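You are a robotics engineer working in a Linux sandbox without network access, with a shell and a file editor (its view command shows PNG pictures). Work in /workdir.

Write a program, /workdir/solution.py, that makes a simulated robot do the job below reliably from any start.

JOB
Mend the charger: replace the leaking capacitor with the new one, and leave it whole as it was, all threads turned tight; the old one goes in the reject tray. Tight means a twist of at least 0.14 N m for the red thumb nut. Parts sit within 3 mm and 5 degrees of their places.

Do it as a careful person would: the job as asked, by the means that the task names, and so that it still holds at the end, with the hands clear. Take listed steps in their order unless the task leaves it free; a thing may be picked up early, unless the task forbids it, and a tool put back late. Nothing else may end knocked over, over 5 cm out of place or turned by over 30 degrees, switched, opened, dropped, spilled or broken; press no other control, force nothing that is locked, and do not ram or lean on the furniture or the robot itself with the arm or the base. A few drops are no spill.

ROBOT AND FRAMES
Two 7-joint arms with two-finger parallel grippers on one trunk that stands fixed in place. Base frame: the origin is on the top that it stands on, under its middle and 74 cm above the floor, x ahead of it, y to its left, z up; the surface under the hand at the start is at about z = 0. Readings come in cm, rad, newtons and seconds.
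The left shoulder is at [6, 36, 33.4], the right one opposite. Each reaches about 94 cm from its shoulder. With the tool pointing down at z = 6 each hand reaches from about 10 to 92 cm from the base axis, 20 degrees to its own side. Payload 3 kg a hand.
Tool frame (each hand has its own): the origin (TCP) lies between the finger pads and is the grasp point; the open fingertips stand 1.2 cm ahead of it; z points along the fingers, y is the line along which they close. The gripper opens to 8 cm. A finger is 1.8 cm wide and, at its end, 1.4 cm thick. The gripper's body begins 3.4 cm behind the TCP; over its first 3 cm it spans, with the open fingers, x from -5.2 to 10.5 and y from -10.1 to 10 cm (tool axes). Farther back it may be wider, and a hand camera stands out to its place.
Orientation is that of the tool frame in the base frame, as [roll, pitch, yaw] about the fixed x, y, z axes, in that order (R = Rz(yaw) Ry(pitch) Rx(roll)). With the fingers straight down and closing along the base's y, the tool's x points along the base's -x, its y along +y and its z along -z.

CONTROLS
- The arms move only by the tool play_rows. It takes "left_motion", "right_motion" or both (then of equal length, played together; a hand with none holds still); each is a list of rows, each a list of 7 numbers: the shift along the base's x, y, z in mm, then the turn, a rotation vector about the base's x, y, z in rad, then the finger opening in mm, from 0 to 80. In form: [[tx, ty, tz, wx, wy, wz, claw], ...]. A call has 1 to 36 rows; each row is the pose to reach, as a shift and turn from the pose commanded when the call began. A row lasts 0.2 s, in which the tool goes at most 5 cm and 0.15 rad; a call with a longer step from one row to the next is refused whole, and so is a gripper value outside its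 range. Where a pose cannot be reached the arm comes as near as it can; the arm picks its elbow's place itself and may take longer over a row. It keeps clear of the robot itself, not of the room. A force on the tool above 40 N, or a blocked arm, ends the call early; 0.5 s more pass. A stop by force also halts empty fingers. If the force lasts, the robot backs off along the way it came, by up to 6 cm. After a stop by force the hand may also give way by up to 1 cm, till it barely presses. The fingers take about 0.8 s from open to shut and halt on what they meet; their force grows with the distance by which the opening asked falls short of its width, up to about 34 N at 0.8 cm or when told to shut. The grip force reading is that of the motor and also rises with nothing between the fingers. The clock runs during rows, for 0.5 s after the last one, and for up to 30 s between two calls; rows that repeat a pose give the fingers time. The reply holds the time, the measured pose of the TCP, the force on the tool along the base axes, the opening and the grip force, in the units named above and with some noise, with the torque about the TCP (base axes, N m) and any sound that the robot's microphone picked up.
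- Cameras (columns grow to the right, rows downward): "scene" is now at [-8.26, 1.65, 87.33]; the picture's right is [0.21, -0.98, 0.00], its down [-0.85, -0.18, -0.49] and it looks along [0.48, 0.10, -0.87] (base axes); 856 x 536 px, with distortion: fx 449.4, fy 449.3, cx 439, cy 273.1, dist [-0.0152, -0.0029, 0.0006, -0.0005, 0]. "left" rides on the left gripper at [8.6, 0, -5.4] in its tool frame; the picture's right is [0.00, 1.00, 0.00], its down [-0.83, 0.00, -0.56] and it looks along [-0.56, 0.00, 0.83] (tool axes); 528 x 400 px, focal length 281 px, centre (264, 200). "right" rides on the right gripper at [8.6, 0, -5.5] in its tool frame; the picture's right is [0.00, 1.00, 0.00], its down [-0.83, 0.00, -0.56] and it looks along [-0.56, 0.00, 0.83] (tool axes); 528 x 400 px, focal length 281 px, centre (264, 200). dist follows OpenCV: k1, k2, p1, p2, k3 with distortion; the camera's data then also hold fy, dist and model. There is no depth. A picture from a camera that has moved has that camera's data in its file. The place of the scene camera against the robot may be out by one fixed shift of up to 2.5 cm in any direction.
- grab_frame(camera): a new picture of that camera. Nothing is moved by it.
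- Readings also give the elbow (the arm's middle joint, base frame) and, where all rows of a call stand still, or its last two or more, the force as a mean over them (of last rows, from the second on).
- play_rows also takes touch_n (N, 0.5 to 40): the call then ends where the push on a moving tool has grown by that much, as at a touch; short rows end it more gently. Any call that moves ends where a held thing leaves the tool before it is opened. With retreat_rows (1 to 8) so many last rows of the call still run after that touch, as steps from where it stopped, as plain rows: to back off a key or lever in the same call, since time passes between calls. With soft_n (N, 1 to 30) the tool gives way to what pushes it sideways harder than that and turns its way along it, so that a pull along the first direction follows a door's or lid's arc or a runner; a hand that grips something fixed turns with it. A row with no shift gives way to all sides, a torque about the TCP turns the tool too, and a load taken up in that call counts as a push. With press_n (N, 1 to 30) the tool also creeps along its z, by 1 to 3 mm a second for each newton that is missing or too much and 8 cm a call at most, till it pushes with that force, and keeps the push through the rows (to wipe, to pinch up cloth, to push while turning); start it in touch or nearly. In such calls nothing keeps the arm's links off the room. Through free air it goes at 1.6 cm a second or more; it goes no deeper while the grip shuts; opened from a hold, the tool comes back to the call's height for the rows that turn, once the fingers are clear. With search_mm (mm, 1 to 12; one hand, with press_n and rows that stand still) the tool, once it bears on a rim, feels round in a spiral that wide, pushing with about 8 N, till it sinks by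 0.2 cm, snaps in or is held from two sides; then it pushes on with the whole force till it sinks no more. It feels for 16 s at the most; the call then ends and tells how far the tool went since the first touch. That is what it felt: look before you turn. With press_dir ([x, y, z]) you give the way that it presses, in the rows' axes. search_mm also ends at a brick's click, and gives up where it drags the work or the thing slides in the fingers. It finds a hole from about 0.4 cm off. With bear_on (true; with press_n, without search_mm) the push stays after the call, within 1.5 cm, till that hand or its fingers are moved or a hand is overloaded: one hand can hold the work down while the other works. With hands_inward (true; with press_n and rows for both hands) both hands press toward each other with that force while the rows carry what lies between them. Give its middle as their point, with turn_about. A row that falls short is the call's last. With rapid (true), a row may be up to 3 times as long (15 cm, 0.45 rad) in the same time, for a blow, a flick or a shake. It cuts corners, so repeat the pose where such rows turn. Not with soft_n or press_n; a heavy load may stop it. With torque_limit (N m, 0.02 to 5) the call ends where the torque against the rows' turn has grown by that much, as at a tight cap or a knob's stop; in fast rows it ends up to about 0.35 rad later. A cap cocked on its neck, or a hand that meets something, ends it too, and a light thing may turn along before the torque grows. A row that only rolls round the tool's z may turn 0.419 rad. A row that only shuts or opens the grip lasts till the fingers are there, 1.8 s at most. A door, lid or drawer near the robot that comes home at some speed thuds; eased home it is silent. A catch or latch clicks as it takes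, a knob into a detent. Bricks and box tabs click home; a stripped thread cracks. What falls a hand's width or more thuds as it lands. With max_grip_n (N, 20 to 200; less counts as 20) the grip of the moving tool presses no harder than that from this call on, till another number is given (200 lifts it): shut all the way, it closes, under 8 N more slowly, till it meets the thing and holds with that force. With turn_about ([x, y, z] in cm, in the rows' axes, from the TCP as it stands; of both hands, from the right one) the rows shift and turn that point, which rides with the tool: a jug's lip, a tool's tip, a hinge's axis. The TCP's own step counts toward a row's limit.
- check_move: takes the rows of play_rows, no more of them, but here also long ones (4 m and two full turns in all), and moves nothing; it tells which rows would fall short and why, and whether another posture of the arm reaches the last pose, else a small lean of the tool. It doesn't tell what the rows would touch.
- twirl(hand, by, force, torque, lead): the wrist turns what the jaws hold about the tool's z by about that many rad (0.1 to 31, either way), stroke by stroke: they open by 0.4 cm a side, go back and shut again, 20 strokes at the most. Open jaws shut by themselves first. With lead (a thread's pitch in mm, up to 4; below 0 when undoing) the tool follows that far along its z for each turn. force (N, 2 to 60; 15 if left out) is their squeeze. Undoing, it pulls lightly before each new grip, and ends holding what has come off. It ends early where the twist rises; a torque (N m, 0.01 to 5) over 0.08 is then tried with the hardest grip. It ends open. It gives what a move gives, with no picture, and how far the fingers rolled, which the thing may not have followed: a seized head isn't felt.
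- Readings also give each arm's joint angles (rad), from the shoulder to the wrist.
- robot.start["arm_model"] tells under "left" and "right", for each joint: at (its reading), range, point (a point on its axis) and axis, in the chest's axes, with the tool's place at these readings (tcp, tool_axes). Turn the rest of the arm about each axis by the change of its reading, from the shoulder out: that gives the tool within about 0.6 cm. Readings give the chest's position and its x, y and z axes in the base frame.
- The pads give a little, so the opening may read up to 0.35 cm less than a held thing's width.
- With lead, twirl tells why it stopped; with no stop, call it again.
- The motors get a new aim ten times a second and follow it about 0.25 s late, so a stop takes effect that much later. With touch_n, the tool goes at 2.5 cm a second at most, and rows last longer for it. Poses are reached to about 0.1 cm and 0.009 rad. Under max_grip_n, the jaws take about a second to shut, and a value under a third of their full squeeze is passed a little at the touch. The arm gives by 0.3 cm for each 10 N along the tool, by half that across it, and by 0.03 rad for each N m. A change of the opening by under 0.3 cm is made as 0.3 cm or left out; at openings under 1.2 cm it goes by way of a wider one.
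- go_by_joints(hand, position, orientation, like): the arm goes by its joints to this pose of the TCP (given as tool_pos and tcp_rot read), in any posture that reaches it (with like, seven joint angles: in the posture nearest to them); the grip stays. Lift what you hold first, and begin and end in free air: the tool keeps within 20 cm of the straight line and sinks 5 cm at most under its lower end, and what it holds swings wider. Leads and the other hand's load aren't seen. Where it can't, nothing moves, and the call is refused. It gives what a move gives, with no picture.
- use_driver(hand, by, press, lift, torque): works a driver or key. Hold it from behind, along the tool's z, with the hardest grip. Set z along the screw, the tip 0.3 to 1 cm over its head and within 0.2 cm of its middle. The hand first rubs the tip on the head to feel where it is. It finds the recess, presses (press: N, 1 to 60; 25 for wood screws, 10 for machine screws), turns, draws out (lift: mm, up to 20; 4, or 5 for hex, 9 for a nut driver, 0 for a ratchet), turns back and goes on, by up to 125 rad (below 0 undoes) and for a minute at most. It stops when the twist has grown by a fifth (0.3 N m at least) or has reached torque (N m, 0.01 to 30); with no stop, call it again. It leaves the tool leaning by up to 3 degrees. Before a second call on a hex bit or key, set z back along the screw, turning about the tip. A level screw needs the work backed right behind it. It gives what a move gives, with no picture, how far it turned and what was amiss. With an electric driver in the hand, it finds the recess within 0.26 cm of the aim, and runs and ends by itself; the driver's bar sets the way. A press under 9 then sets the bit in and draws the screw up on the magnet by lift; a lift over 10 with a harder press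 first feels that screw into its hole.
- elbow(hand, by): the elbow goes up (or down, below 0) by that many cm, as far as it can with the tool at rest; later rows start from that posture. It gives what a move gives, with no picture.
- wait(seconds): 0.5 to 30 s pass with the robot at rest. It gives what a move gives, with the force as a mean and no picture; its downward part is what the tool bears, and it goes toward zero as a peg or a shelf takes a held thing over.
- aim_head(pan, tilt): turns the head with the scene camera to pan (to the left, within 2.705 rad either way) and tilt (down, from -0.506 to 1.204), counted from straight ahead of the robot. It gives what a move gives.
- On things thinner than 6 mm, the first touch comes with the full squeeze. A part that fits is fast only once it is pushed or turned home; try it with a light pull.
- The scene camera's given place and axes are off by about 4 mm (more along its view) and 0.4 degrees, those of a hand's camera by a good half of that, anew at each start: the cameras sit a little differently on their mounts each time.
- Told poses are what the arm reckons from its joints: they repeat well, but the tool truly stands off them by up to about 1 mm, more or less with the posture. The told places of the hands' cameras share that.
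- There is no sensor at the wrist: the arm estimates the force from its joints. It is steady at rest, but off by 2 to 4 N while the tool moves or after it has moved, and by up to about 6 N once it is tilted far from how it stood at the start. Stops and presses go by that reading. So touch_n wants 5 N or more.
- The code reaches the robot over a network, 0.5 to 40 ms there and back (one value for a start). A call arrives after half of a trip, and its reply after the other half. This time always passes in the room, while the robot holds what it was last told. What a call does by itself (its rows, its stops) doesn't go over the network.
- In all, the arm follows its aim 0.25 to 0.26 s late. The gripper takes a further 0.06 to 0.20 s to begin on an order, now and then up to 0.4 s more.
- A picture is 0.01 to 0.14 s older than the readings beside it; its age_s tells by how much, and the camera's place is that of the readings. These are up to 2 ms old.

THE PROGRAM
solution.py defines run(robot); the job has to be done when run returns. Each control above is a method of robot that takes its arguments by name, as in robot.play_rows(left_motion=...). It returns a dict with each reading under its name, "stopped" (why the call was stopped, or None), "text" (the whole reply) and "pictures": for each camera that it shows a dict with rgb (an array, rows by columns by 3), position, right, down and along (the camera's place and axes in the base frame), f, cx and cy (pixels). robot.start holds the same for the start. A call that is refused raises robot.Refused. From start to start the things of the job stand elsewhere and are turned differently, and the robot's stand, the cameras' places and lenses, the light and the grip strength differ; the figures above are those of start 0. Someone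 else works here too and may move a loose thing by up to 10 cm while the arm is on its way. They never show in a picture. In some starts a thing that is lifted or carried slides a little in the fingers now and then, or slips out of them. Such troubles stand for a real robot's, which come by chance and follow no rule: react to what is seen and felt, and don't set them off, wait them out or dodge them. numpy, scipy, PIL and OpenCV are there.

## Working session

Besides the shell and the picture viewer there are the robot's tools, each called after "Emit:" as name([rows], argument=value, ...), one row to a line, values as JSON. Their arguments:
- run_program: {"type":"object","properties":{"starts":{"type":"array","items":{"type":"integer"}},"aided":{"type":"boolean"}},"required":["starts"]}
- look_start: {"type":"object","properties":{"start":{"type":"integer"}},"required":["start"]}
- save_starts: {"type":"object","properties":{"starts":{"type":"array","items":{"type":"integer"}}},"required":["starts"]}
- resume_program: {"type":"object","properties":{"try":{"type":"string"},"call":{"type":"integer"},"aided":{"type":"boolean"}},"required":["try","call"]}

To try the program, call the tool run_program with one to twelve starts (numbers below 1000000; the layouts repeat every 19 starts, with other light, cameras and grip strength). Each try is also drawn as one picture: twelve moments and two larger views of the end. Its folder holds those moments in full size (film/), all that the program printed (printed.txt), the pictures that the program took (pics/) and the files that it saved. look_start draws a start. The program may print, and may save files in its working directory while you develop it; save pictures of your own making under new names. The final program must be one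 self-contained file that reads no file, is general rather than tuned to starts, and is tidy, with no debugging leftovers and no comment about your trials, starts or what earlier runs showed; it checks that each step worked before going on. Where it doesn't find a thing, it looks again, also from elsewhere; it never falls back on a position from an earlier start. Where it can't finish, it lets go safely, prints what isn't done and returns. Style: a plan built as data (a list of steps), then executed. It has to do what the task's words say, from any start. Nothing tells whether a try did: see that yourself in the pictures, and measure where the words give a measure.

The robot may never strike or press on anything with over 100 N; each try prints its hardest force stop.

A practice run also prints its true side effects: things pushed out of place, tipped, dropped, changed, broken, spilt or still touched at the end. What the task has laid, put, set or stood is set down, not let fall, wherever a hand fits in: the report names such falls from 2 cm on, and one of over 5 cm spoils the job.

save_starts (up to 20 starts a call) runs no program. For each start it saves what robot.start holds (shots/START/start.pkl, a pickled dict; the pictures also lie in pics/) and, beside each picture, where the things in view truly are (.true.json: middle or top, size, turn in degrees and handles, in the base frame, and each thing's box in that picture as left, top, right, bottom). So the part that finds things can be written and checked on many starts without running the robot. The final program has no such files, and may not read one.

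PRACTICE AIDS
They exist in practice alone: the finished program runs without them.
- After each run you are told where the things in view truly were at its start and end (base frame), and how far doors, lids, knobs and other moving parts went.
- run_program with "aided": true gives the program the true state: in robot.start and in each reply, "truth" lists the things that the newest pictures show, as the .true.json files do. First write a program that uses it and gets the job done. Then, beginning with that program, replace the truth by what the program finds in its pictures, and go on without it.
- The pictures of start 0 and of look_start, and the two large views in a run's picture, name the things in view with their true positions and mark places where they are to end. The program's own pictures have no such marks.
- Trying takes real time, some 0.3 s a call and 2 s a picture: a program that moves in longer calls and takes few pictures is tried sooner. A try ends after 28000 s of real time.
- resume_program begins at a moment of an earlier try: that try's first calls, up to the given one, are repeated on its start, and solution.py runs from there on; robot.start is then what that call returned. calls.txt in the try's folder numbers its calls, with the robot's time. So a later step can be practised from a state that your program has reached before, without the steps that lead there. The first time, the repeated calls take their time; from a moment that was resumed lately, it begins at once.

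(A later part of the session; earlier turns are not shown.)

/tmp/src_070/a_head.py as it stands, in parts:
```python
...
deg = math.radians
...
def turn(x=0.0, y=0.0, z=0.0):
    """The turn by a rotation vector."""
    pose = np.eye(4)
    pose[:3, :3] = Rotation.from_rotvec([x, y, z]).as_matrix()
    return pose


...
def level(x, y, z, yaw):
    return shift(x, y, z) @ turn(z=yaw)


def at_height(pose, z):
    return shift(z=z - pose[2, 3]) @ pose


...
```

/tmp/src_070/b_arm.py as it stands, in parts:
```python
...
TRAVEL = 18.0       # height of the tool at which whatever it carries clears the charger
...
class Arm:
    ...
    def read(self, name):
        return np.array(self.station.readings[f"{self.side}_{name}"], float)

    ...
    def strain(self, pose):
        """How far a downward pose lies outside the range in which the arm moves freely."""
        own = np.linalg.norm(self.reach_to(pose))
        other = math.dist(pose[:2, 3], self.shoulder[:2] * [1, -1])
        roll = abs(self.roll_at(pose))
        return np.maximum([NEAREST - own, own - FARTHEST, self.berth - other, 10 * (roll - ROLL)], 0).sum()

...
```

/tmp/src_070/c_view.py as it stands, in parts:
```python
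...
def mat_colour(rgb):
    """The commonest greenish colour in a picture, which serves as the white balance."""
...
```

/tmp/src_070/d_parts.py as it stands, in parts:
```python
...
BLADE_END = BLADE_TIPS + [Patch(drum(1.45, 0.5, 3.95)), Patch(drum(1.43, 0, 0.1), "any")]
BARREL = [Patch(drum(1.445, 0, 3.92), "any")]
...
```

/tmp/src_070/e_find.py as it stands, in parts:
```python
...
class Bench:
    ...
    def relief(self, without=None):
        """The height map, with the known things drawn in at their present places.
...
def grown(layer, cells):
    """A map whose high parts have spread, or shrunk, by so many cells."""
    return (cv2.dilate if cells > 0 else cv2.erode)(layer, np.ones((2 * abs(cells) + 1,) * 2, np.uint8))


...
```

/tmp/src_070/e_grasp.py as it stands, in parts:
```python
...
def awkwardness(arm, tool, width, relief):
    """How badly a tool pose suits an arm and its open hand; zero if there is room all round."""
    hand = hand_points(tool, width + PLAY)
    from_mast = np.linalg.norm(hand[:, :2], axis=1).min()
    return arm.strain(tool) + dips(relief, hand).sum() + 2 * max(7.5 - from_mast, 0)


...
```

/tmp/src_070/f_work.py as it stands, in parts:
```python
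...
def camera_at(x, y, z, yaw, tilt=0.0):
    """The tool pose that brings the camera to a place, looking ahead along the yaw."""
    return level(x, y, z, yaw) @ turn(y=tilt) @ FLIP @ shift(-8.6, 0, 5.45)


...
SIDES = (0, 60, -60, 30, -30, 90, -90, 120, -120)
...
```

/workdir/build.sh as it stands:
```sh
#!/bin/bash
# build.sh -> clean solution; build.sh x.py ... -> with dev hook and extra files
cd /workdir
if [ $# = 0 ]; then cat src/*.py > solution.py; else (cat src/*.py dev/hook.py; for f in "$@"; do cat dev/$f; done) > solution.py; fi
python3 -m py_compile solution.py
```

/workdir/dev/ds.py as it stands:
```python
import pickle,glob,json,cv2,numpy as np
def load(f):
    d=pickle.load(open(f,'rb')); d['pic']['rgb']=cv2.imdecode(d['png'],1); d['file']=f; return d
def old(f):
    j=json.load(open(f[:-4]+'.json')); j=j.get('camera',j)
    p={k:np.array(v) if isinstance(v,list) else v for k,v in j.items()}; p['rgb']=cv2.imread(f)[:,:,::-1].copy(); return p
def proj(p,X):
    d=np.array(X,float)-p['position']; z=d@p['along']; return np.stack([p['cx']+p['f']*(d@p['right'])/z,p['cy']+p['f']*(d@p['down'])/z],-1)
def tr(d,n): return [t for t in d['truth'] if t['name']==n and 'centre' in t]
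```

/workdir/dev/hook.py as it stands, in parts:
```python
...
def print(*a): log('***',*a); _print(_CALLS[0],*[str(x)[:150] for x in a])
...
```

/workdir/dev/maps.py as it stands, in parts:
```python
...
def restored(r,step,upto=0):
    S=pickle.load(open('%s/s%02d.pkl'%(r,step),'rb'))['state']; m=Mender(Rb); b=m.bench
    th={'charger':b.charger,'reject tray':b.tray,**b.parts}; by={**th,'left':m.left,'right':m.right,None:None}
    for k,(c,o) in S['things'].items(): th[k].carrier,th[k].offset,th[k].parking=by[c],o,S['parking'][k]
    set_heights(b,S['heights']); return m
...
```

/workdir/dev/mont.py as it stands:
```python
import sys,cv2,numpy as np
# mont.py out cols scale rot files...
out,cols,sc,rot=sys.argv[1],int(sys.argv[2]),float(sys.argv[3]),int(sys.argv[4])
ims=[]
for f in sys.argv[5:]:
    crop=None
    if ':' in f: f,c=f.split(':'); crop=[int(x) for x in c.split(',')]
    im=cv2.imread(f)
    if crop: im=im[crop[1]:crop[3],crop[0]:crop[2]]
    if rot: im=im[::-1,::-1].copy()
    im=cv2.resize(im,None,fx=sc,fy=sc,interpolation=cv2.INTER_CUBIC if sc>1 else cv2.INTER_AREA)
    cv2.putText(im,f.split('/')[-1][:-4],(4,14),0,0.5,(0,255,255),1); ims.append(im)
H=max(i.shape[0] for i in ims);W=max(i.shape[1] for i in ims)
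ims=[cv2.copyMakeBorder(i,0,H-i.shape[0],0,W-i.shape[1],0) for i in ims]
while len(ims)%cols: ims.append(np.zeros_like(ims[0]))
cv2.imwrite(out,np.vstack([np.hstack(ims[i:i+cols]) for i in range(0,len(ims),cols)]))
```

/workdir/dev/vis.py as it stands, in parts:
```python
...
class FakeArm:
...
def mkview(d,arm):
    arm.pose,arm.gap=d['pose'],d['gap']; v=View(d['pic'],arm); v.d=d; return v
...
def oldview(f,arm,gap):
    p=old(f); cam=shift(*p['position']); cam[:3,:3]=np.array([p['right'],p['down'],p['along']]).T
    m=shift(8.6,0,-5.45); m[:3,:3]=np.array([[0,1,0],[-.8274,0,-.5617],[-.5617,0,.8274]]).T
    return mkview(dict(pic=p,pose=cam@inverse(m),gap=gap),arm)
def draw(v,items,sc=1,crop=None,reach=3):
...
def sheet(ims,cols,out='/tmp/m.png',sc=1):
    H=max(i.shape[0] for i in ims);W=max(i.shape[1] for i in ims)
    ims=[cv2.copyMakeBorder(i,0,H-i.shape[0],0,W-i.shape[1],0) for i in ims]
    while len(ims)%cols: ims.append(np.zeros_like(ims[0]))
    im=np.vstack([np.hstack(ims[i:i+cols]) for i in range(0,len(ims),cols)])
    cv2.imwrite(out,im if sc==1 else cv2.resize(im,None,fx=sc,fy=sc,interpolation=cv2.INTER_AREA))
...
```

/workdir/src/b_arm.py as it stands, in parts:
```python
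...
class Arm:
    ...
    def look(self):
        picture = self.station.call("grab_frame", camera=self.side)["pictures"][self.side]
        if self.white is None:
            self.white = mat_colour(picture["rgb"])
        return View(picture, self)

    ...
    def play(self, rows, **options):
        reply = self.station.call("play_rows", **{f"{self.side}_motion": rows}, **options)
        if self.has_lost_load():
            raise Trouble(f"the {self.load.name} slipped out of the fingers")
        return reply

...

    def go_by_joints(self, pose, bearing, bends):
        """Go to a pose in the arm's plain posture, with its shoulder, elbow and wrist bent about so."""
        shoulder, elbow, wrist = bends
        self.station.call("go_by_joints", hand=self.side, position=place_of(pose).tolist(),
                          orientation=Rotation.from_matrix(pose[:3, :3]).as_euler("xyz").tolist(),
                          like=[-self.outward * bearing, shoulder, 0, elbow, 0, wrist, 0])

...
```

View /workdir/runs/071_start225/film.png

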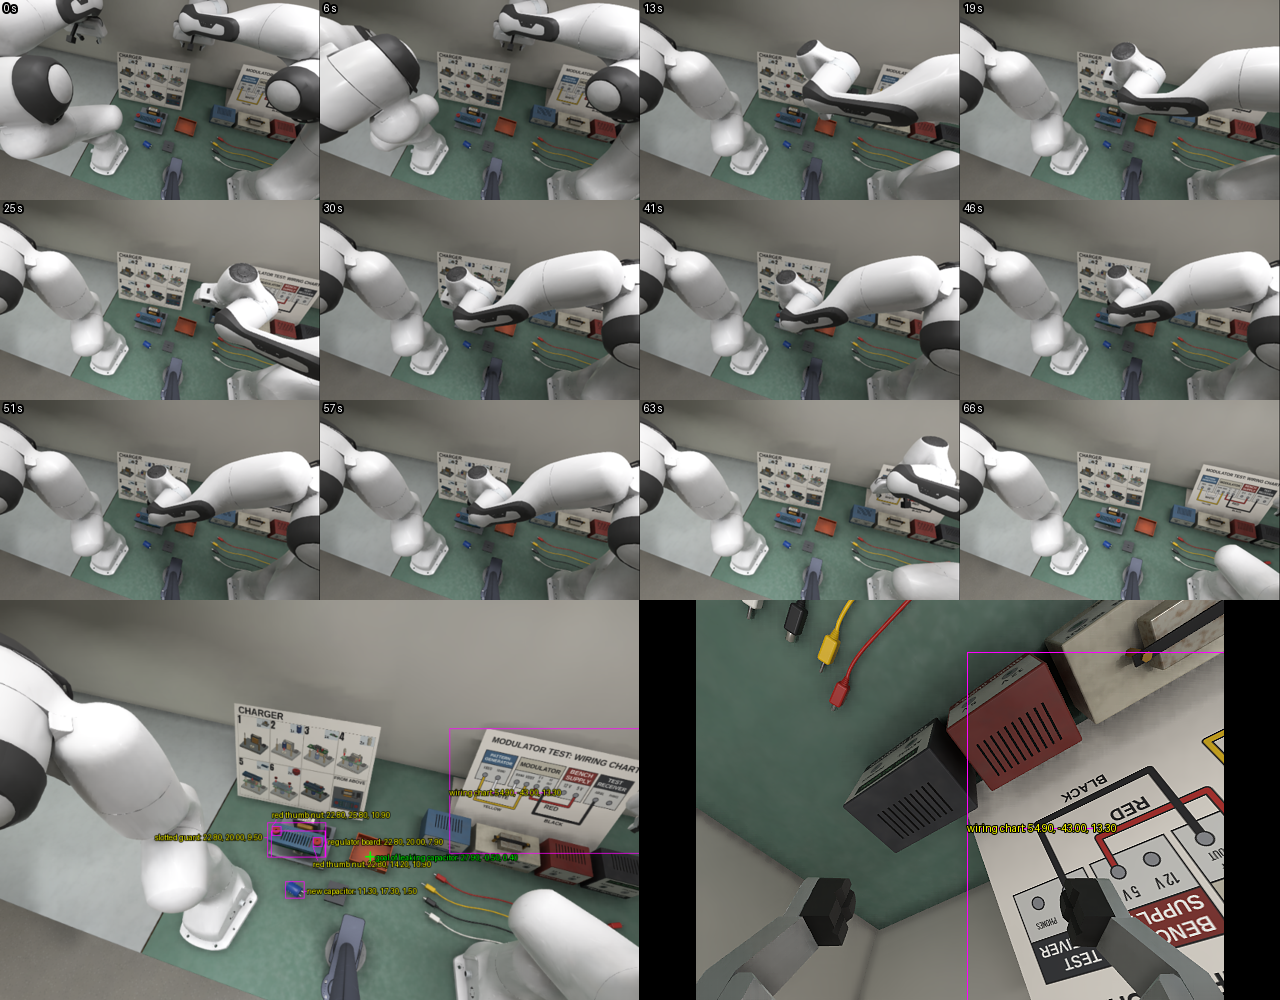

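```bash
cd /workdir; ./build.sh full.py; cat dev/maps.py; cat dev/vis.py | head -60; ls -d runs/06[4-9]*
```

```text
__name__='x'
exec(open('/workdir/dev/park.py').read())
def restored(r,step,upto=0):
    S=pickle.load(open('%s/s%02d.pkl'%(r,step),'rb'))['state']; m=Mender(Rb); b=m.bench
    th={'charger':b.charger,'reject tray':b.tray,**b.parts}; by={**th,'left':m.left,'right':m.right,None:None}
    for k,(c,o) in S['things'].items(): th[k].carrier,th[k].offset,th[k].parking=by[c],o,S['parking'][k]
    set_heights(b,S['heights']); return m
def pmap(m,sc=4):
    im=topmap(m,sc); H,W=im.shape[:2]
    px=lambda p:(np.array([W,H])-((p[:,:2]-CORNER)/CELL+.5)[:,::-1]*sc).astype(np.int32)
    for p in m.bench.parts.values():
        if p.parking is not None:
            s=np.vstack(solids_of(p.kind,p.parking)); cv2.polylines(im,[px(s[hull_of(s[:,:2])])],True,(255,255,255),1)
    for c,r in(((6,-36),NEAREST),((6,-36),80),((6,36),17)): cv2.circle(im,px(np.array([c]))[0].tolist(),int(r/CELL*sc),(0,255,0),1)
    return im[int(10*sc):,int(10*sc):-int(20*sc)]
import sys,os; sys.path.insert(0,'/workdir/dev')
import glob as _g
exec(compile(''.join(open(_f).read() for _f in sorted(_g.glob('/workdir/src/*.py'))),'src','exec'),globals())
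from ds import load,old,tr,glob,pickle
np.set_printoptions(precision=2,suppress=True,linewidth=200)
class FakeArm:
    def __init__(s,side='right'): s.mount=np.zeros(6); s.white=None; s.side=side
def mkview(d,arm):
    arm.pose,arm.gap=d['pose'],d['gap']; v=View(d['pic'],arm); v.d=d; return v
def runviews(r,calibrated=False):
    arms={'left':FakeArm('left'),'right':FakeArm()}
    vs=[mkview(d,arms[d['side']]) for d in map(load,sorted(glob.glob(r+'/v*.pkl')))]
    for s,a in arms.items():
        p=[v for v in vs if v.arm is a]
        if p:
            a.white=p[-1].d.get('white'); 
            if a.white is None: a.white=mat_colour(p[0].rgb)
            if calibrated: a.mount=p[-1].d['mount']
    return vs
def oldview(f,arm,gap):
    p=old(f); cam=shift(*p['position']); cam[:3,:3]=np.array([p['right'],p['down'],p['along']]).T
    m=shift(8.6,0,-5.45); m[:3,:3]=np.array([[0,1,0],[-.8274,0,-.5617],[-.5617,0,.8274]]).T
    return mkview(dict(pic=p,pose=cam@inverse(m),gap=gap),arm)
def draw(v,items,sc=1,crop=None,reach=3):
    im=v.rgb[:,:,::-1].copy(); im[v.hidden]=im[v.hidden]//2+np.array([60,0,60],np.uint8)
    im=cv2.resize(im,None,fx=sc,fy=sc,interpolation=cv2.INTER_CUBIC); allp=[]
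    for patches,pose in items:
        for patch,pts,px,n in outline(v,patches,pose):
            o=v.edges(px,n,patch.colour,patch.around,reach); allp.append(px)
            for p,k in zip(px,o):
                c=(0,0,255) if not np.isfinite(k) else (0,255,0) if abs(k)<1.2 else (0,255,255)
                cv2.circle(im,tuple(((p+.5)*sc*8-4).round().astype(int).tolist()),8 if sc>1 else 5,c,-1,cv2.LINE_AA,3)
    if crop:
        c=(np.vstack(allp).mean(0) if allp else np.array([264,200]))*sc; w,h=crop
        im=cv2.getRectSubPix(im,(w,h),(float(np.clip(c[0],w/2,im.shape[1]-w/2)),float(np.clip(c[1],h/2,im.shape[0]-h/2))))
    return im
PAL={'mat':(90,140,90),'green':(0,255,0),'red':(0,0,255),'orange':(0,140,255),'beige':(120,220,240),'steel blue':(200,150,60),'blue':(255,0,0),'grey':(150,150,150),'white':(255,255,255),'brown':(0,60,110)}
def classes(v):
    im=np.zeros_like(v.rgb); im[:]=(120,0,120)
    for k in ('grey','mat','green','brown','orange','red','steel blue','blue','beige'): im[v.mask(k)]=PAL[k]
    im[v.mask('white')&(np.indices(im.shape[:2]).sum(0)%2==0)]=255
    return im
def sheet(ims,cols,out='/tmp/m.png',sc=1):
    H=max(i.shape[0] for i in ims);W=max(i.shape[1] for i in ims)
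    ims=[cv2.copyMakeBorder(i,0,H-i.shape[0],0,W-i.shape[1],0) for i in ims]
    while len(ims)%cols: ims.append(np.zeros_like(ims[0]))
    im=np.vstack([np.hstack(ims[i:i+cols]) for i in range(0,len(ims),cols)])
    cv2.imwrite(out,im if sc==1 else cv2.resize(im,None,fx=sc,fy=sc,interpolation=cv2.INTER_AREA))
def label(im,t): cv2.putText(im,t,(4,14),0,0.5,(0,255,255),1); return im
def dims(model,P0,obs,fixed=(),iters=(8,5,3,3)):
    "obs: list of [views,pose,slack]; refines the dimensions and the poses together"
    keys=[k for k in P0 if k not in fixed]; n=len(obs); mk=lambda P:model(type('P',(),P)); P0=dict(P0)
    for reach in iters:
        rows=[];rhs=[];M=mk(P0); Md={key:mk({**P0,key:P0[key]+.01}) for key in keys}
        for i,(vs,pose,slack) in enumerate(obs):
            for v in vs:
                for patch,pts,px,nr in outline(v,M,pose):
                    o=v.edges(px,nr,patch.colour,patch.around,reach); g=np.isfinite(o); pts,px,nr,o=pts[g],px[g],nr[g],o[g]
                    if not len(o): continue
                    k=[j for j,m in enumerate(M) if m is patch][0]; J=np.zeros((len(o),len(keys)+6*n))
runs/064_start111
runs/064_start120
runs/064_start121
runs/064_start122
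runs/064_start123
runs/064_start124
runs/064_start125
runs/064_start127
runs/064_start130
runs/064_start137
runs/064_start149
runs/064_start156
runs/065_start156
runs/066_start111
runs/067_start124
runs/067_start133
runs/067_start134
runs/067_start135
runs/067_start136
runs/067_start137
runs/067_start138
runs/067_start143
runs/067_start149
runs/067_start156
runs/067_start168
runs/067_start175
runs/068_start200
runs/068_start201
runs/068_start202
runs/068_start203
runs/068_start204
runs/068_start205
runs/068_start206
runs/068_start207
runs/068_start208
runs/068_start209
runs/068_start210
runs/068_start211
runs/069_start201
```

Emit:
run_program(starts=[225,228,229], aided=true)

```text
start 225: the program ran to its end; ended at 65 s after 73 calls; force stops 0; side effects: none; picture: runs/072_start225/film.png
truly, at the start (base frame, cm): regulator board middle [22.8, 20.0, 7.9], turned -90.0 degrees; slotted guard middle [22.8, 20.0, 9.5], turned -90.0 degrees; new capacitor middle [11.3, 17.3, 1.5], turned -106.0 degrees; red thumb nut middle [22.8, 25.8, 10.9], turned -90.0 degrees; red thumb nut middle [22.8, 14.2, 10.9], turned -90.0 degrees; reject tray top [27.9, -0.5, 0.4], turned 86.0 degrees; charger leaflet middle [46.4, 26.0, 13.3], turned -87.0 degrees
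truly, at the end (base frame, cm): regulator board middle [22.8, 20.0, 7.9], turned -90.0 degrees; slotted guard middle [22.8, 20.0, 9.5], turned -90.0 degrees; new capacitor middle [11.3, 17.3, 1.5], turned -106.0 degrees; red thumb nut middle [22.8, 25.8, 10.9], turned -90.0 degrees; red thumb nut middle [22.8, 14.2, 10.9], turned -90.0 degrees; reject tray top [27.9, -0.5, 0.4], turned 86.0 degrees; wiring chart middle [54.9, -43.0, 13.3], turned -90.0 degrees
40 While trying to measure the left camera's mount: the left camera does not see the charger.
44 While trying to measure the left camera's mount: the left camera does not see the charger.
48 While trying to measure the left camera's mount: the left camera does not see the charger.
52 While trying to measure the left camera's mount: the left camera does not see the charger.
56 While trying to measure the left camera's mount: the left camera does not see the charger.
60 While trying to measure the left camera's mount: the left camera does not see the charger.
64 While trying to measure the left camera's mount: the left camera does not see the charger.
68 While trying to measure the left camera's mount: the left camera does not see the charger.
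68 Not done: measure the left camera's mount; choose where to put the parts down; undo the first thumb nut; undo the second thumb nut; lift off the guard

start 228: the program ran to its end; ended at 1412 s after 642 calls; force stops 0; side effects: none; picture: runs/072_start228/film.png
truly, at the start (base frame, cm): regulator board middle [32.8, 15.0, 7.9], turned -90.0 degrees; slotted guard middle [32.8, 15.0, 9.5], turned -90.0 degrees; new capacitor middle [24.1, 18.1, 1.5], turned 151.0 degrees; red thumb nut middle [32.8, 20.8, 10.9], turned -90.0 degrees; red thumb nut middle [32.8, 9.2, 10.9], turned -90.0 degrees; leaking capacitor middle [32.8, 15.0, 4.2], turned -90.0 degrees; reject tray top [38.5, -1.2, 0.4], turned 97.0 degrees; charger leaflet middle [56.7, 16.7, 13.3], turned -89.0 degrees; reject tray middle [38.5, -1.2, 1.4], turned -83.0 degrees; charger middle [36.0, 15.0, 5.6], turned -90.0 degrees; red plug middle [36.3, -26.2, 0.7], turned -20.0 degrees; yellow plug middle [32.6, -23.4, 0.7], turned -20.0 degrees; capacitor holder middle [25.1, 0.4, 0.6], turned -119.0 degrees; black plug middle [28.7, -24.2, 0.7], turned -20.0 degrees
truly, at the end (base frame, cm): regulator board middle [32.7, 15.0, 7.9], turned -90.0 degrees; spacer sleeve middle [32.7, 9.2, 8.5], turned -89.0 degrees; slotted guard middle [32.7, 15.0, 9.4], turned -90.0 degrees; new capacitor middle [32.7, 15.0, 4.2], turned 89.0 degrees; red thumb nut middle [32.7, 20.8, 10.9], turned -153.0 degrees; red thumb nut middle [32.7, 9.2, 10.9], turned 74.0 degrees; leaking capacitor middle [38.1, -1.7, 1.9], turned -66.0 degrees; reject tray top [38.5, -1.2, 0.4], turned 97.0 degrees; wiring chart middle [64.9, -48.0, 13.3], turned -90.0 degrees; red plug middle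 [36.3, -26.2, 0.7], turned -20.0 degrees; white plug middle [25.0, -25.4, 0.7], turned -20.0 degrees; black plug middle [28.7, -24.2, 0.7], turned -20.0 degrees; yellow plug middle [32.6, -23.4, 0.7], turned -20.0 degrees
438 While trying to put the guard back: the fingers missed the guard.
476 While trying to put the guard back: the guard was not seen in the fingers.
642 The charger is mended.

start 229: the program ran to its end; ended at 1393 s after 615 calls; force stops 0; side effects: none; picture: runs/072_start229/film.png
truly, at the start (base frame, cm): regulator board middle [22.8, 15.0, 7.9], turned -90.0 degrees; slotted guard middle [22.8, 15.0, 9.5], turned -90.0 degrees; new capacitor middle [12.3, 9.3, 1.5], turned 173.0 degrees; red thumb nut middle [22.8, 20.8, 10.9], turned -90.0 degrees; red thumb nut middle [22.8, 9.2, 10.9], turned -90.0 degrees; leaking capacitor middle [22.8, 15.0, 4.2], turned -90.0 degrees; reject tray top [34.2, -1.0, 0.4], turned 89.0 degrees; charger leaflet middle [51.0, 14.0, 13.3], turned -89.0 degrees; reject tray middle [34.2, -1.0, 1.4], turned -91.0 degrees; charger middle [26.0, 15.0, 5.6], turned -90.0 degrees
truly, at the end (base frame, cm): regulator board middle [22.7, 15.1, 7.9], turned -90.0 degrees; slotted guard middle [22.8, 15.1, 9.4], turned -91.0 degrees; new capacitor middle [22.7, 15.0, 4.2], turned 89.0 degrees; red thumb nut middle [22.8, 20.8, 10.9], turned 162.0 degrees; red thumb nut middle [22.7, 9.2, 10.9], turned -39.0 degrees; leaking capacitor middle [33.7, 0.2, 1.9], turned -82.0 degrees; reject tray top [34.2, -1.0, 0.4], turned 89.0 degrees; wiring chart middle [54.9, -48.0, 13.3], turned -90.0 degrees; red plug middle [26.3, -26.2, 0.7], turned -20.0 degrees
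130 While trying to undo the second thumb nut: the second nut slipped out of the fingers.
615 The charger is mended.
```

```bash
cd /workdir; ./build.sh; cat dev/park.py | head -30; cat > /tmp/lv.py <<'EOF'
exec(open('/workdir/dev/maps.py').read())
import glob
for r in sorted(glob.glob('/workdir/runs/072_start*')+glob.glob('/workdir/runs/067_start*')+glob.glob('/workdir/runs/064_start*')):
    m=restored(r,2); arm=m.left; tall=grown(m.bench.relief(),-12); spot=m.bench.charger.middle; out=[]
    for back in (10,14,6):
        for slant,angle in itertools.product((0,15,30),SIDES):
            pose=level(*spot[:2],0,deg(angle))@turn(y=-deg(slant))@camera_at(-back,0,TRAVEL+5.5,0); pose=at_height(pose,TRAVEL)
            out.append((round(awkwardness(arm,pose,8,tall),1),round(arm.strain(pose),1),back,slant,angle))
    out.sort(); print(r[-12:],spot.round(),sum(o[0]==0 for o in out),[tuple(map(float,o)) for o in out[:4]])
EOF
cd dev; python3 /tmp/lv.py
```

```text
exec(open('/workdir/dev/vis.py').read())
import time
S=pickle.load(open('/workdir/runs/019_start2/s00.pkl','rb'))
class Rb:
    start={'arm_model':S['arm_model'],'chest position':[0,0,33.4],'left_finger_gap':8,'right_finger_gap':8}
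def mender(r,n=11):
    vs=runviews(r)[:n]; m=Mender(Rb); b=m.bench; [b.note(v) for v in vs]
    for t in (b.charger,b.tray,b.parts['new capacitor']):
        for v in vs:
            if t.offset is None: t.offset=b.recognise(t,v)
    return m,vs
def topmap(m,sc=3):
    h=m.bench.relief(); im=cv2.applyColorMap((np.minimum(h,12)*21).astype(np.uint8),cv2.COLORMAP_JET)
    return cv2.resize(im[::-1,::-1],None,fx=sc,fy=sc,interpolation=cv2.INTER_NEAREST)
if __name__=='__main__':
  ims=[]
  for r in sorted(glob.glob('runs/018*'))+sorted(glob.glob('runs/019*')):
    m,vs=mender(r); b=m.bench; out=[]
    t0=time.time(); m.right.can_reach=lambda t:True; m.share_out_the_mat()
    for n,p in b.parts.items():
        if n=='old capacitor': continue
        out.append('NONE '+n if p.parking is None else '%s%d,%d,%d'%(n[0],*place_of(p.parking)[:2].round(),round(math.degrees(yaw_of(p.parking)))))
        if p.parking is not None and n!='new capacitor': p.carrier,p.offset=None,p.parking
    print(r,out,'%.1fs'%(time.time()-t0)); ims.append(label(topmap(m,sc=2),r))
  sheet(ims,4)
064_start111 [26. 20.  6.] 1 [(0.0, 0.0, 10.0, 30.0, -120.0), (1.4, 1.4, 6.0, 30.0, -120.0), (1.9, 1.9, 6.0, 0.0, -30.0), (2.1, 2.1, 6.0, 0.0, -60.0)]
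064_start120 [31. 15.  6.] 19 [(0.0, 0.0, 6.0, 0.0, -120.0), (0.0, 0.0, 6.0, 0.0, -90.0), (0.0, 0.0, 6.0, 0.0, -60.0), (0.0, 0.0, 6.0, 0.0, -30.0)]
064_start121 [36. 15.  6.] 31 [(0.0, 0.0, 6.0, 0.0, -120.0), (0.0, 0.0, 6.0, 0.0, -90.0), (0.0, 0.0, 6.0, 0.0, -60.0), (0.0, 0.0, 6.0, 0.0, -30.0)]
064_start122 [31. 20.  6.] 11 [(0.0, 0.0, 6.0, 0.0, -90.0), (0.0, 0.0, 6.0, 0.0, -60.0), (0.0, 0.0, 6.0, 0.0, -30.0), (0.0, 0.0, 6.0, 0.0, 0.0)]
064_start123 [36. 25.  6.] 27 [(0.0, 0.0, 6.0, 0.0, -120.0), (0.0, 0.0, 6.0, 0.0, -90.0), (0.0, 0.0, 6.0, 0.0, -60.0), (0.0, 0.0, 6.0, 0.0, -30.0)]
064_start124 [31. 15.  6.] 19 [(0.0, 0.0, 6.0, 0.0, -120.0), (0.0, 0.0, 6.0, 0.0, -90.0), (0.0, 0.0, 6.0, 0.0, -60.0), (0.0, 0.0, 6.0, 0.0, -30.0)]
064_start125 [36. 15.  6.] 31 [(0.0, 0.0, 6.0, 0.0, -120.0), (0.0, 0.0, 6.0, 0.0, -90.0), (0.0, 0.0, 6.0, 0.0, -60.0), (0.0, 0.0, 6.0, 0.0, -30.0)]
064_start127 [31. 25.  6.] 5 [(0.0, 0.0, 6.0, 30.0, -120.0), (0.0, 0.0, 10.0, 15.0, -120.0), (0.0, 0.0, 10.0, 30.0, -120.0), (0.0, 0.0, 14.0, 15.0, -120.0)]
064_start130 [26. 20.  6.] 1 [(0.0, 0.0, 10.0, 30.0, -120.0), (1.2, 1.2, 6.0, 30.0, -120.0), (1.7, 1.7, 6.0, 0.0, -30.0), (1.8, 1.8, 6.0, 0.0, -60.0)]
064_start137 [26. 20.  6.] 2 [(0.0, 0.0, 10.0, 30.0, -120.0), (0.0, 0.0, 14.0, 30.0, -120.0), (1.3, 1.3, 6.0, 30.0, -120.0), (1.8, 1.8, 6.0, 0.0, -30.0)]
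064_start149 [26. 20.  6.] 1 [(0.0, 0.0, 10.0, 30.0, -120.0), (1.4, 1.4, 6.0, 30.0, -120.0), (1.9, 1.9, 6.0, 0.0, -30.0), (2.0, 2.0, 6.0, 0.0, -60.0)]
064_start156 [26. 20.  6.] 2 [(0.0, 0.0, 10.0, 30.0, -120.0), (0.0, 0.0, 14.0, 30.0, -120.0), (1.4, 1.4, 6.0, 30.0, -120.0), (1.9, 1.9, 6.0, 0.0, -30.0)]
067_start124 [31. 15.  6.] 19 [(0.0, 0.0, 6.0, 0.0, -120.0), (0.0, 0.0, 6.0, 0.0, -90.0), (0.0, 0.0, 6.0, 0.0, -60.0), (0.0, 0.0, 6.0, 0.0, -30.0)]
067_start133 [36. 15.  6.] 30 [(0.0, 0.0, 6.0, 0.0, -120.0), (0.0, 0.0, 6.0, 0.0, -90.0), (0.0, 0.0, 6.0, 0.0, -60.0), (0.0, 0.0, 6.0, 0.0, -30.0)]
067_start134 [26. 15.  6.] 6 [(0.0, 0.0, 6.0, 0.0, -90.0), (0.0, 0.0, 6.0, 0.0, -60.0), (0.0, 0.0, 6.0, 0.0, -30.0), (0.0, 0.0, 6.0, 0.0, 0.0)]
067_start135 [36. 15.  6.] 31 [(0.0, 0.0, 6.0, 0.0, -120.0), (0.0, 0.0, 6.0, 0.0, -90.0), (0.0, 0.0, 6.0, 0.0, -60.0), (0.0, 0.0, 6.0, 0.0, -30.0)]
067_start136 [26. 15.  6.] 6 [(0.0, 0.0, 6.0, 0.0, -90.0), (0.0, 0.0, 6.0, 0.0, -60.0), (0.0, 0.0, 6.0, 0.0, -30.0), (0.0, 0.0, 6.0, 0.0, 0.0)]
067_start137 [26. 20.  6.] 2 [(0.0, 0.0, 10.0, 30.0, -120.0), (0.0, 0.0, 14.0, 30.0, -120.0), (1.3, 1.3, 6.0, 30.0, -120.0), (1.8, 1.8, 6.0, 0.0, -30.0)]
067_start138 [26. 15.  6.] 6 [(0.0, 0.0, 6.0, 0.0, -90.0), (0.0, 0.0, 6.0, 0.0, -60.0), (0.0, 0.0, 6.0, 0.0, -30.0), (0.0, 0.0, 6.0, 0.0, 0.0)]
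067_start143 [31. 15.  6.] 19 [(0.0, 0.0, 6.0, 0.0, -120.0), (0.0, 0.0, 6.0, 0.0, -90.0), (0.0, 0.0, 6.0, 0.0, -60.0), (0.0, 0.0, 6.0, 0.0, -30.0)]
067_start149 [26. 20.  6.] 1 [(0.0, 0.0, 10.0, 30.0, -120.0), (1.4, 1.4, 6.0, 30.0, -120.0), (1.9, 1.9, 6.0, 0.0, -30.0), (2.0, 2.0, 6.0, 0.0, -60.0)]
067_start156 [26. 20.  6.] 2 [(0.0, 0.0, 10.0, 30.0, -120.0), (0.0, 0.0, 14.0, 30.0, -120.0), (1.4, 1.4, 6.0, 30.0, -120.0), (1.9, 1.9, 6.0, 0.0, -30.0)]
067_start168 [26. 20.  6.] 1 [(0.0, 0.0, 10.0, 30.0, -120.0), (1.4, 1.4, 6.0, 30.0, -120.0), (1.8, 1.8, 6.0, 0.0, -30.0), (1.9, 1.9, 6.0, 0.0, -60.0)]
067_start175 [26. 20.  6.] 2 [(0.0, 0.0, 10.0, 30.0, -120.0), (0.0, 0.0, 14.0, 30.0, -120.0), (1.3, 1.3, 6.0, 30.0, -120.0), (1.7, 1.7, 6.0, 0.0, -30.0)]
072_start225 [26. 20.  6.] 0 [(1.4, 1.4, 6.0, 30.0, -120.0), (1.8, 1.8, 6.0, 0.0, -30.0), (2.0, 2.0, 6.0, 0.0, -60.0), (2.3, 2.3, 6.0, 0.0, 0.0)]
072_start228 [36. 15.  6.] 30 [(0.0, 0.0, 6.0, 0.0, -120.0), (0.0, 0.0, 6.0, 0.0, -90.0), (0.0, 0.0, 6.0, 0.0, -60.0), (0.0, 0.0, 6.0, 0.0, -30.0)]
072_start229 [26. 15.  6.] 6 [(0.0, 0.0, 6.0, 0.0, -90.0), (0.0, 0.0, 6.0, 0.0, -60.0), (0.0, 0.0, 6.0, 0.0, -30.0), (0.0, 0.0, 6.0, 0.0, 0.0)]
```

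```bash
cd /workdir; ls runs/071_start228/pics | grep png | tr '\n' ' '; echo; awk '{print $1,$2,$4}' runs/071_start228/calls.txt | grep -v check_move | sed -n '175,330p' | tr '\n' ';' | sed 's/play_rows/p/g; s/grab_frame/GRAB/g; s/go_by_joints/J/g'
```

```text
000_left.png 000_right.png 000_scene.png 011_right.png 014_right.png 018_right.png 021_right.png 025_right.png 028_right.png 032_right.png 035_right.png 039_right.png 042_right.png 047_right.png 062_left.png 067_left.png 072_left.png 093_right.png 098_right.png 126_right.png 130_right.png 135_right.png 160_right.png 165_right.png 169_right.png 184_right.png 189_right.png 193_right.png 210_right.png 215_right.png 219_right.png 234_right.png 239_right.png 243_right.png 255_right.png 260_right.png 265_right.png 269_right.png 273_right.png 284_right.png 292_right.png 296_right.png 301_right.png 306_right.png 321_right.png 325_right.png 339_left.png 353_right.png 357_right.png 361_right.png 365_right.png 369_right.png 373_right.png 378_right.png 390_right.png 394_right.png 398_right.png 403_right.png 408_right.png 422_right.png 426_right.png 441_left.png 452_left.png 
242 634.3 GRAB;243 638.3 p;244 639.2 p;245 640.4 p;246 641.9 p;247 642.8 p;249 644.6 p;252 648.0 p;253 648.0 GRAB;254 649.7 p;255 653.3 p;256 654.5 p;257 655.6 p;260 660.0 p;261 660.0 GRAB;264 661.7 p;265 661.7 GRAB;268 663.7 p;269 663.7 GRAB;271 665.0 p;273 668.4 p;274 668.5 GRAB;275 670.7 p;276 671.6 p;277 672.6 p;278 673.5 p;279 674.8 p;280 676.4 p;281 677.3 p;284 682.9 p;285 684.4 p;286 688.2 p;287 689.3 p;288 690.6 p;289 690.7 GRAB;292 695.4 p;293 695.4 GRAB;295 699.3 p;296 700.3 J;297 702.5 J;298 703.5 p;299 705.2 p;300 707.6 J;301 710.1 J;303 711.5 p;305 716.8 p;306 716.9 GRAB;307 718.5 elbow;309 723.9 p;310 725.6 J;311 728.0 J;312 730.6 J;313 732.1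 p;314 733.0 p;315 735.3 J;318 738.3 p;319 738.3 GRAB;322 740.5 p;323 740.6 GRAB;326 743.0 p;327 743.1 GRAB;330 745.5 p;331 745.6 GRAB;334 749.1 p;335 749.1 GRAB;338 751.0 p;339 751.0 GRAB;341 754.1 p;343 757.7 p;344 757.7 GRAB;345 760.0 p;346 761.0 p;347 762.3 p;348 763.8 p;349 764.7 p;352 767.3 p;355 770.5 p;356 770.5 GRAB;359 773.6 p;360 773.6 GRAB;363 775.7 p;364 775.8 GRAB;367 777.6 p;368 777.6 GRAB;370 781.0 p;372 785.3 p;373 785.4 GRAB;374 787.6 p;375 788.6 p;376 789.5 p;377 790.8 p;378 792.4 p;379 793.3 p;382 798.4 p;383 799.9 p;384 803.6 p;385 804.7 p;386 805.9 p;387 805.9 GRAB;390 810.8 p;391 810.8 GRAB;392 812.3 elbow;394 815.9 p;395 817.2 J;396 819.5 J;397 820.4 p;398 822.0 p;399 824.4 J;400 826.9 J;402 827.9 p;404 833.2 p;405 833.3 GRAB;406 835.5 p;407 836.5 p;408 837.4 p;409 838.3 p;410 839.7 p;411 841.2 p;412 842.1 p;413 843.1 elbow;415 849.3 p;416 849.3 GRAB;419 857.7 p;420 859.1 p;421 860.7 p;422 861.6 p;425 866.9 p;426 868.3 p;427 869.8 p;428 870.8 p;431 876.3 p;432 877.7 p;433 879.2 p;434 880.2 p;437 885.6 p;438 887.0 p;439 888.6 p;440 889.5 p;442 891.9 elbow;444 896.0 p;445 897.5 p;446 899.0 p;447 899.9 p;450 905.7 p;451 907.0 p;452 908.6 p;453 909.5 p;454 911.0 p;455 912.0 p;458 917.6 p;459 919.0 p;460 920.5 p;461 921.5 p;462 923.0 p;463 923.9 p;466 929.0 p;
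```

View /workdir/runs/071_start228/film.png

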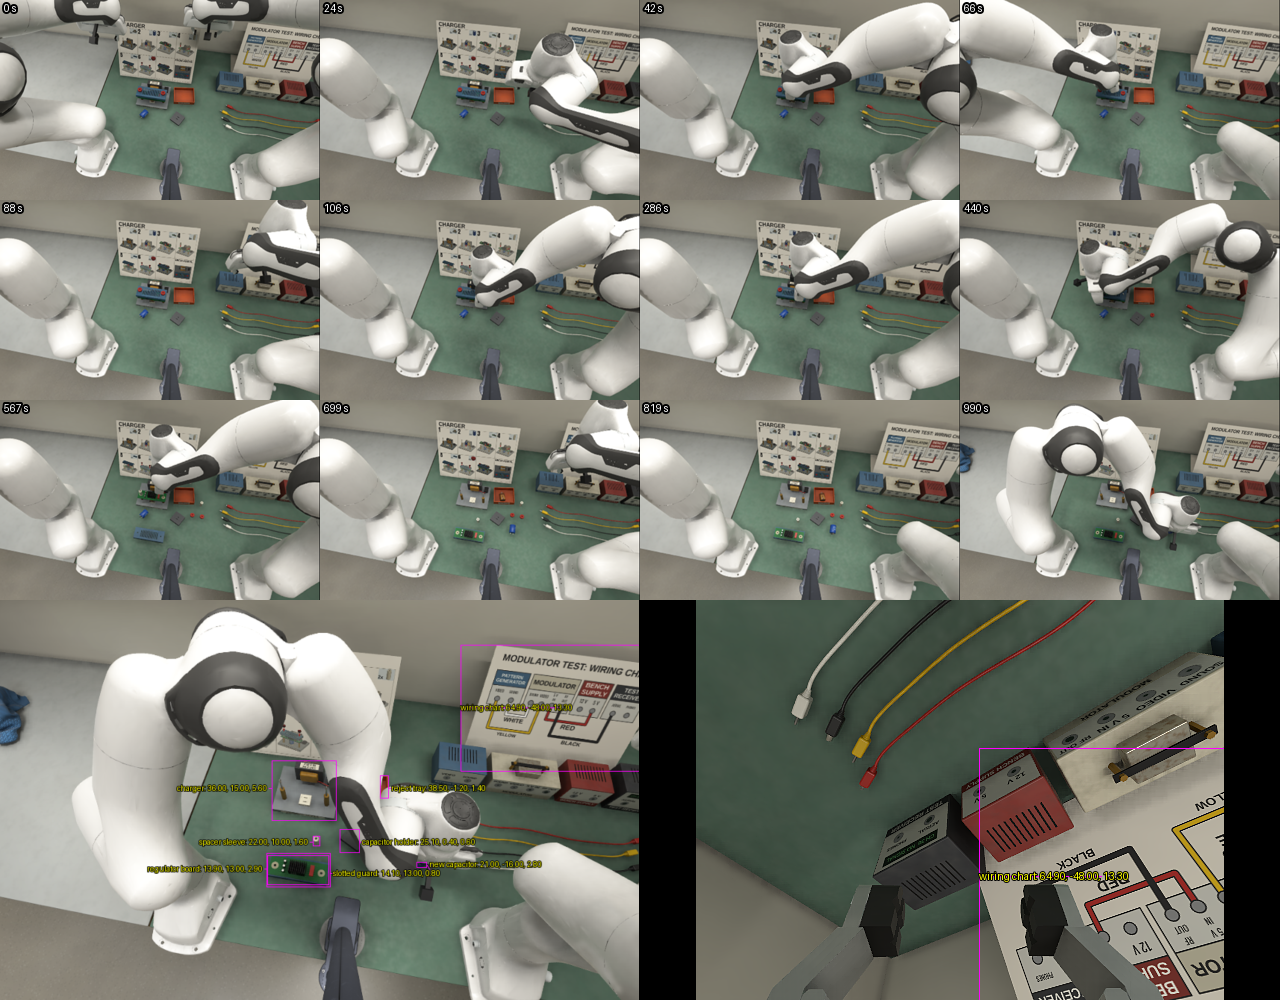

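```bash
cd /workdir/runs/071_start228/pics; python3 ../../../dev/mont.py /tmp/m.png 3 0.9 0 339_left.png 378_right.png 394_right.png 408_right.png 422_right.png 426_right.png 441_left.png 452_left.png; cat 452_left.json; cd ..; sed -n '416,507p' calls.txt | cut -c1-100 | head -30
```

```text
{"position": [37.95, 9.84, 25.74], "right": [1.0, 0.0077, -0.0041], "down": [0.0055, -0.1886, 0.9821], "along": [0.0068, -0.9821, -0.1886], "f": 281.2, "cx": 264.0, "cy": 200.0, "age_s": 0.039}416 849.3 s grab_frame
417 851.5 s check_move
418 851.6 s check_move
419 857.7 s play_rows
420 859.1 s play_rows
421 860.7 s play_rows
422 861.6 s play_rows
423 863.0 s check_move
424 863.0 s check_move
425 866.9 s play_rows
426 868.3 s play_rows
427 869.8 s play_rows
428 870.8 s play_rows
429 872.1 s check_move
430 872.1 s check_move
431 876.3 s play_rows
432 877.7 s play_rows
433 879.2 s play_rows
434 880.2 s play_rows
435 881.4 s check_move
436 881.5 s check_move
437 885.6 s play_rows
438 887.0 s play_rows
439 888.6 s play_rows
440 889.5 s play_rows
441 890.8 s check_move
442 891.9 s elbow
443 891.9 s check_move
444 896.0 s play_rows
445 897.5 s play_rows
```

View /tmp/m.png

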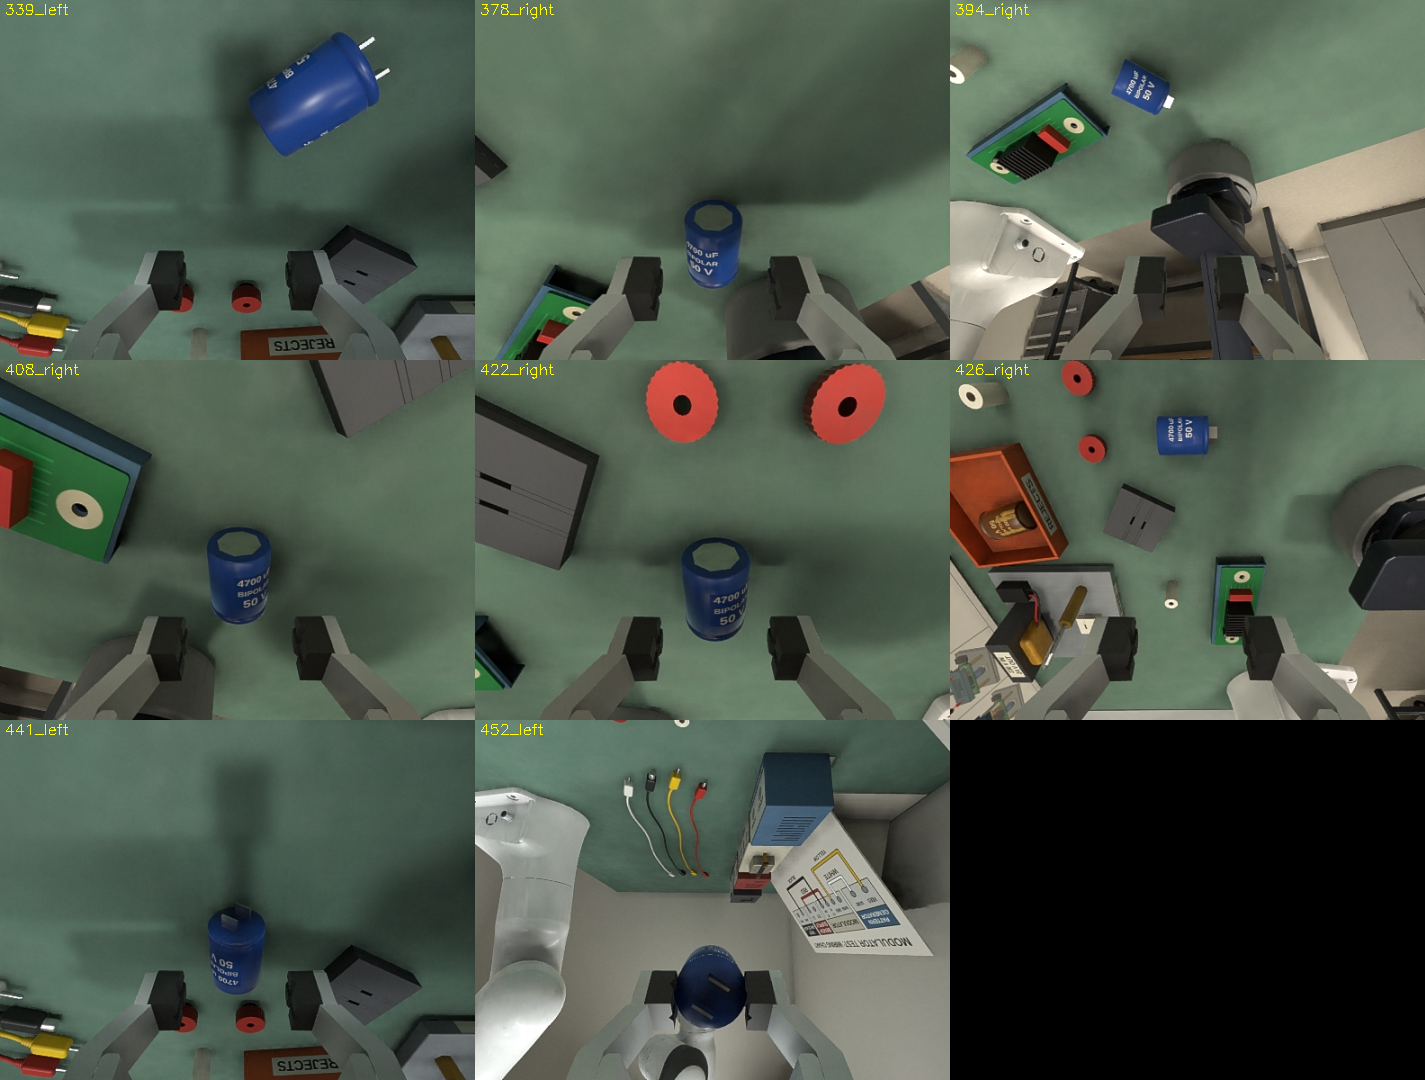

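```bash
cd /workdir; cat > /tmp/gb.py <<'EOF'
exec(open('/workdir/dev/vis.py').read())
import json
ims=[]
fs=[f for r in ('072_start228','072_start229','067_start133') for f in sorted(glob.glob('/workdir/runs/%s/v*.pkl'%r)) if 'gauge_blades' in pickle.load(open(f,'rb'))['tag']][::2]
for f in fs:
    d=load(f); a=FakeArm('left'); a.white=d['white']; a.mount=d['mount']; v=mkview(d,a)
    c,o=d['state']['things']['new capacitor']; print(f[-22:],c,o.round(2)[:3].tolist(),d['gap'])
    ims.append(draw(v,[(BLADE_END,v.tool@o)],sc=2)[380:800,320:740])
a=FakeArm('left'); v=oldview('/workdir/runs/071_start228/pics/452_left',a,2.87); a.white=mat_colour(v.rgb)
ims.append(draw(v,[(BLADE_END+BARREL,v.tool@o)],sc=2)[380:800,320:740])
sheet(ims,4)
EOF
cd dev; cat ds.py; python3 /tmp/gb.py
```

```text
import pickle,glob,json,cv2,numpy as np
def load(f):
    d=pickle.load(open(f,'rb')); d['pic']['rgb']=cv2.imdecode(d['png'],1); d['file']=f; return d
def old(f):
    j=json.load(open(f[:-4]+'.json')); j=j.get('camera',j)
    p={k:np.array(v) if isinstance(v,list) else v for k,v in j.items()}; p['rgb']=cv2.imread(f)[:,:,::-1].copy(); return p
def proj(p,X):
    d=np.array(X,float)-p['position']; z=d@p['along']; return np.stack([p['cx']+p['f']*(d@p['right'])/z,p['cy']+p['f']*(d@p['down'])/z],-1)
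def tr(d,n): return [t for t in d['truth'] if t['name']==n and 'centre' in t]
/072_start228/v045.pkl left [[-0.0, -0.0, -1.0, 0.69], [0.0, -1.0, 0.0, -0.0], [-1.0, -0.0, 0.0, 0.25]] 2.86
/072_start229/v046.pkl left [[-0.0, 0.0, -1.0, 0.72], [-0.01, -1.0, 0.0, -0.0], [-1.0, 0.01, 0.0, 0.18]] 2.86
/067_start133/v045.pkl left [[-0.0, -0.0, -1.0, 0.67], [0.0, -1.0, 0.0, -0.0], [-1.0, -0.0, 0.0, 0.18]] 2.85Traceback (most recent call last):
  File "/tmp/gb.py", line 9, in <module>
    a=FakeArm('left'); v=oldview('/workdir/runs/071_start228/pics/452_left',a,2.87); a.white=mat_colour(v.rgb)
                         ~~~~~~~^^^^^^^^^^^^^^^^^^^^^^^^^^^^^^^^^^^^^^^^^^^^^^^^^^^
  File "<string>", line 21, in oldview
  File "/workdir/dev/ds.py", line 5, in old
    j=json.load(open(f[:-4]+'.json')); j=j.get('camera',j)
                ~~~~^^^^^^^^^^^^^^^^
FileNotFoundError: [Errno 2] No such file or directory: '/workdir/runs/071_start228/pics/452_.json'
```

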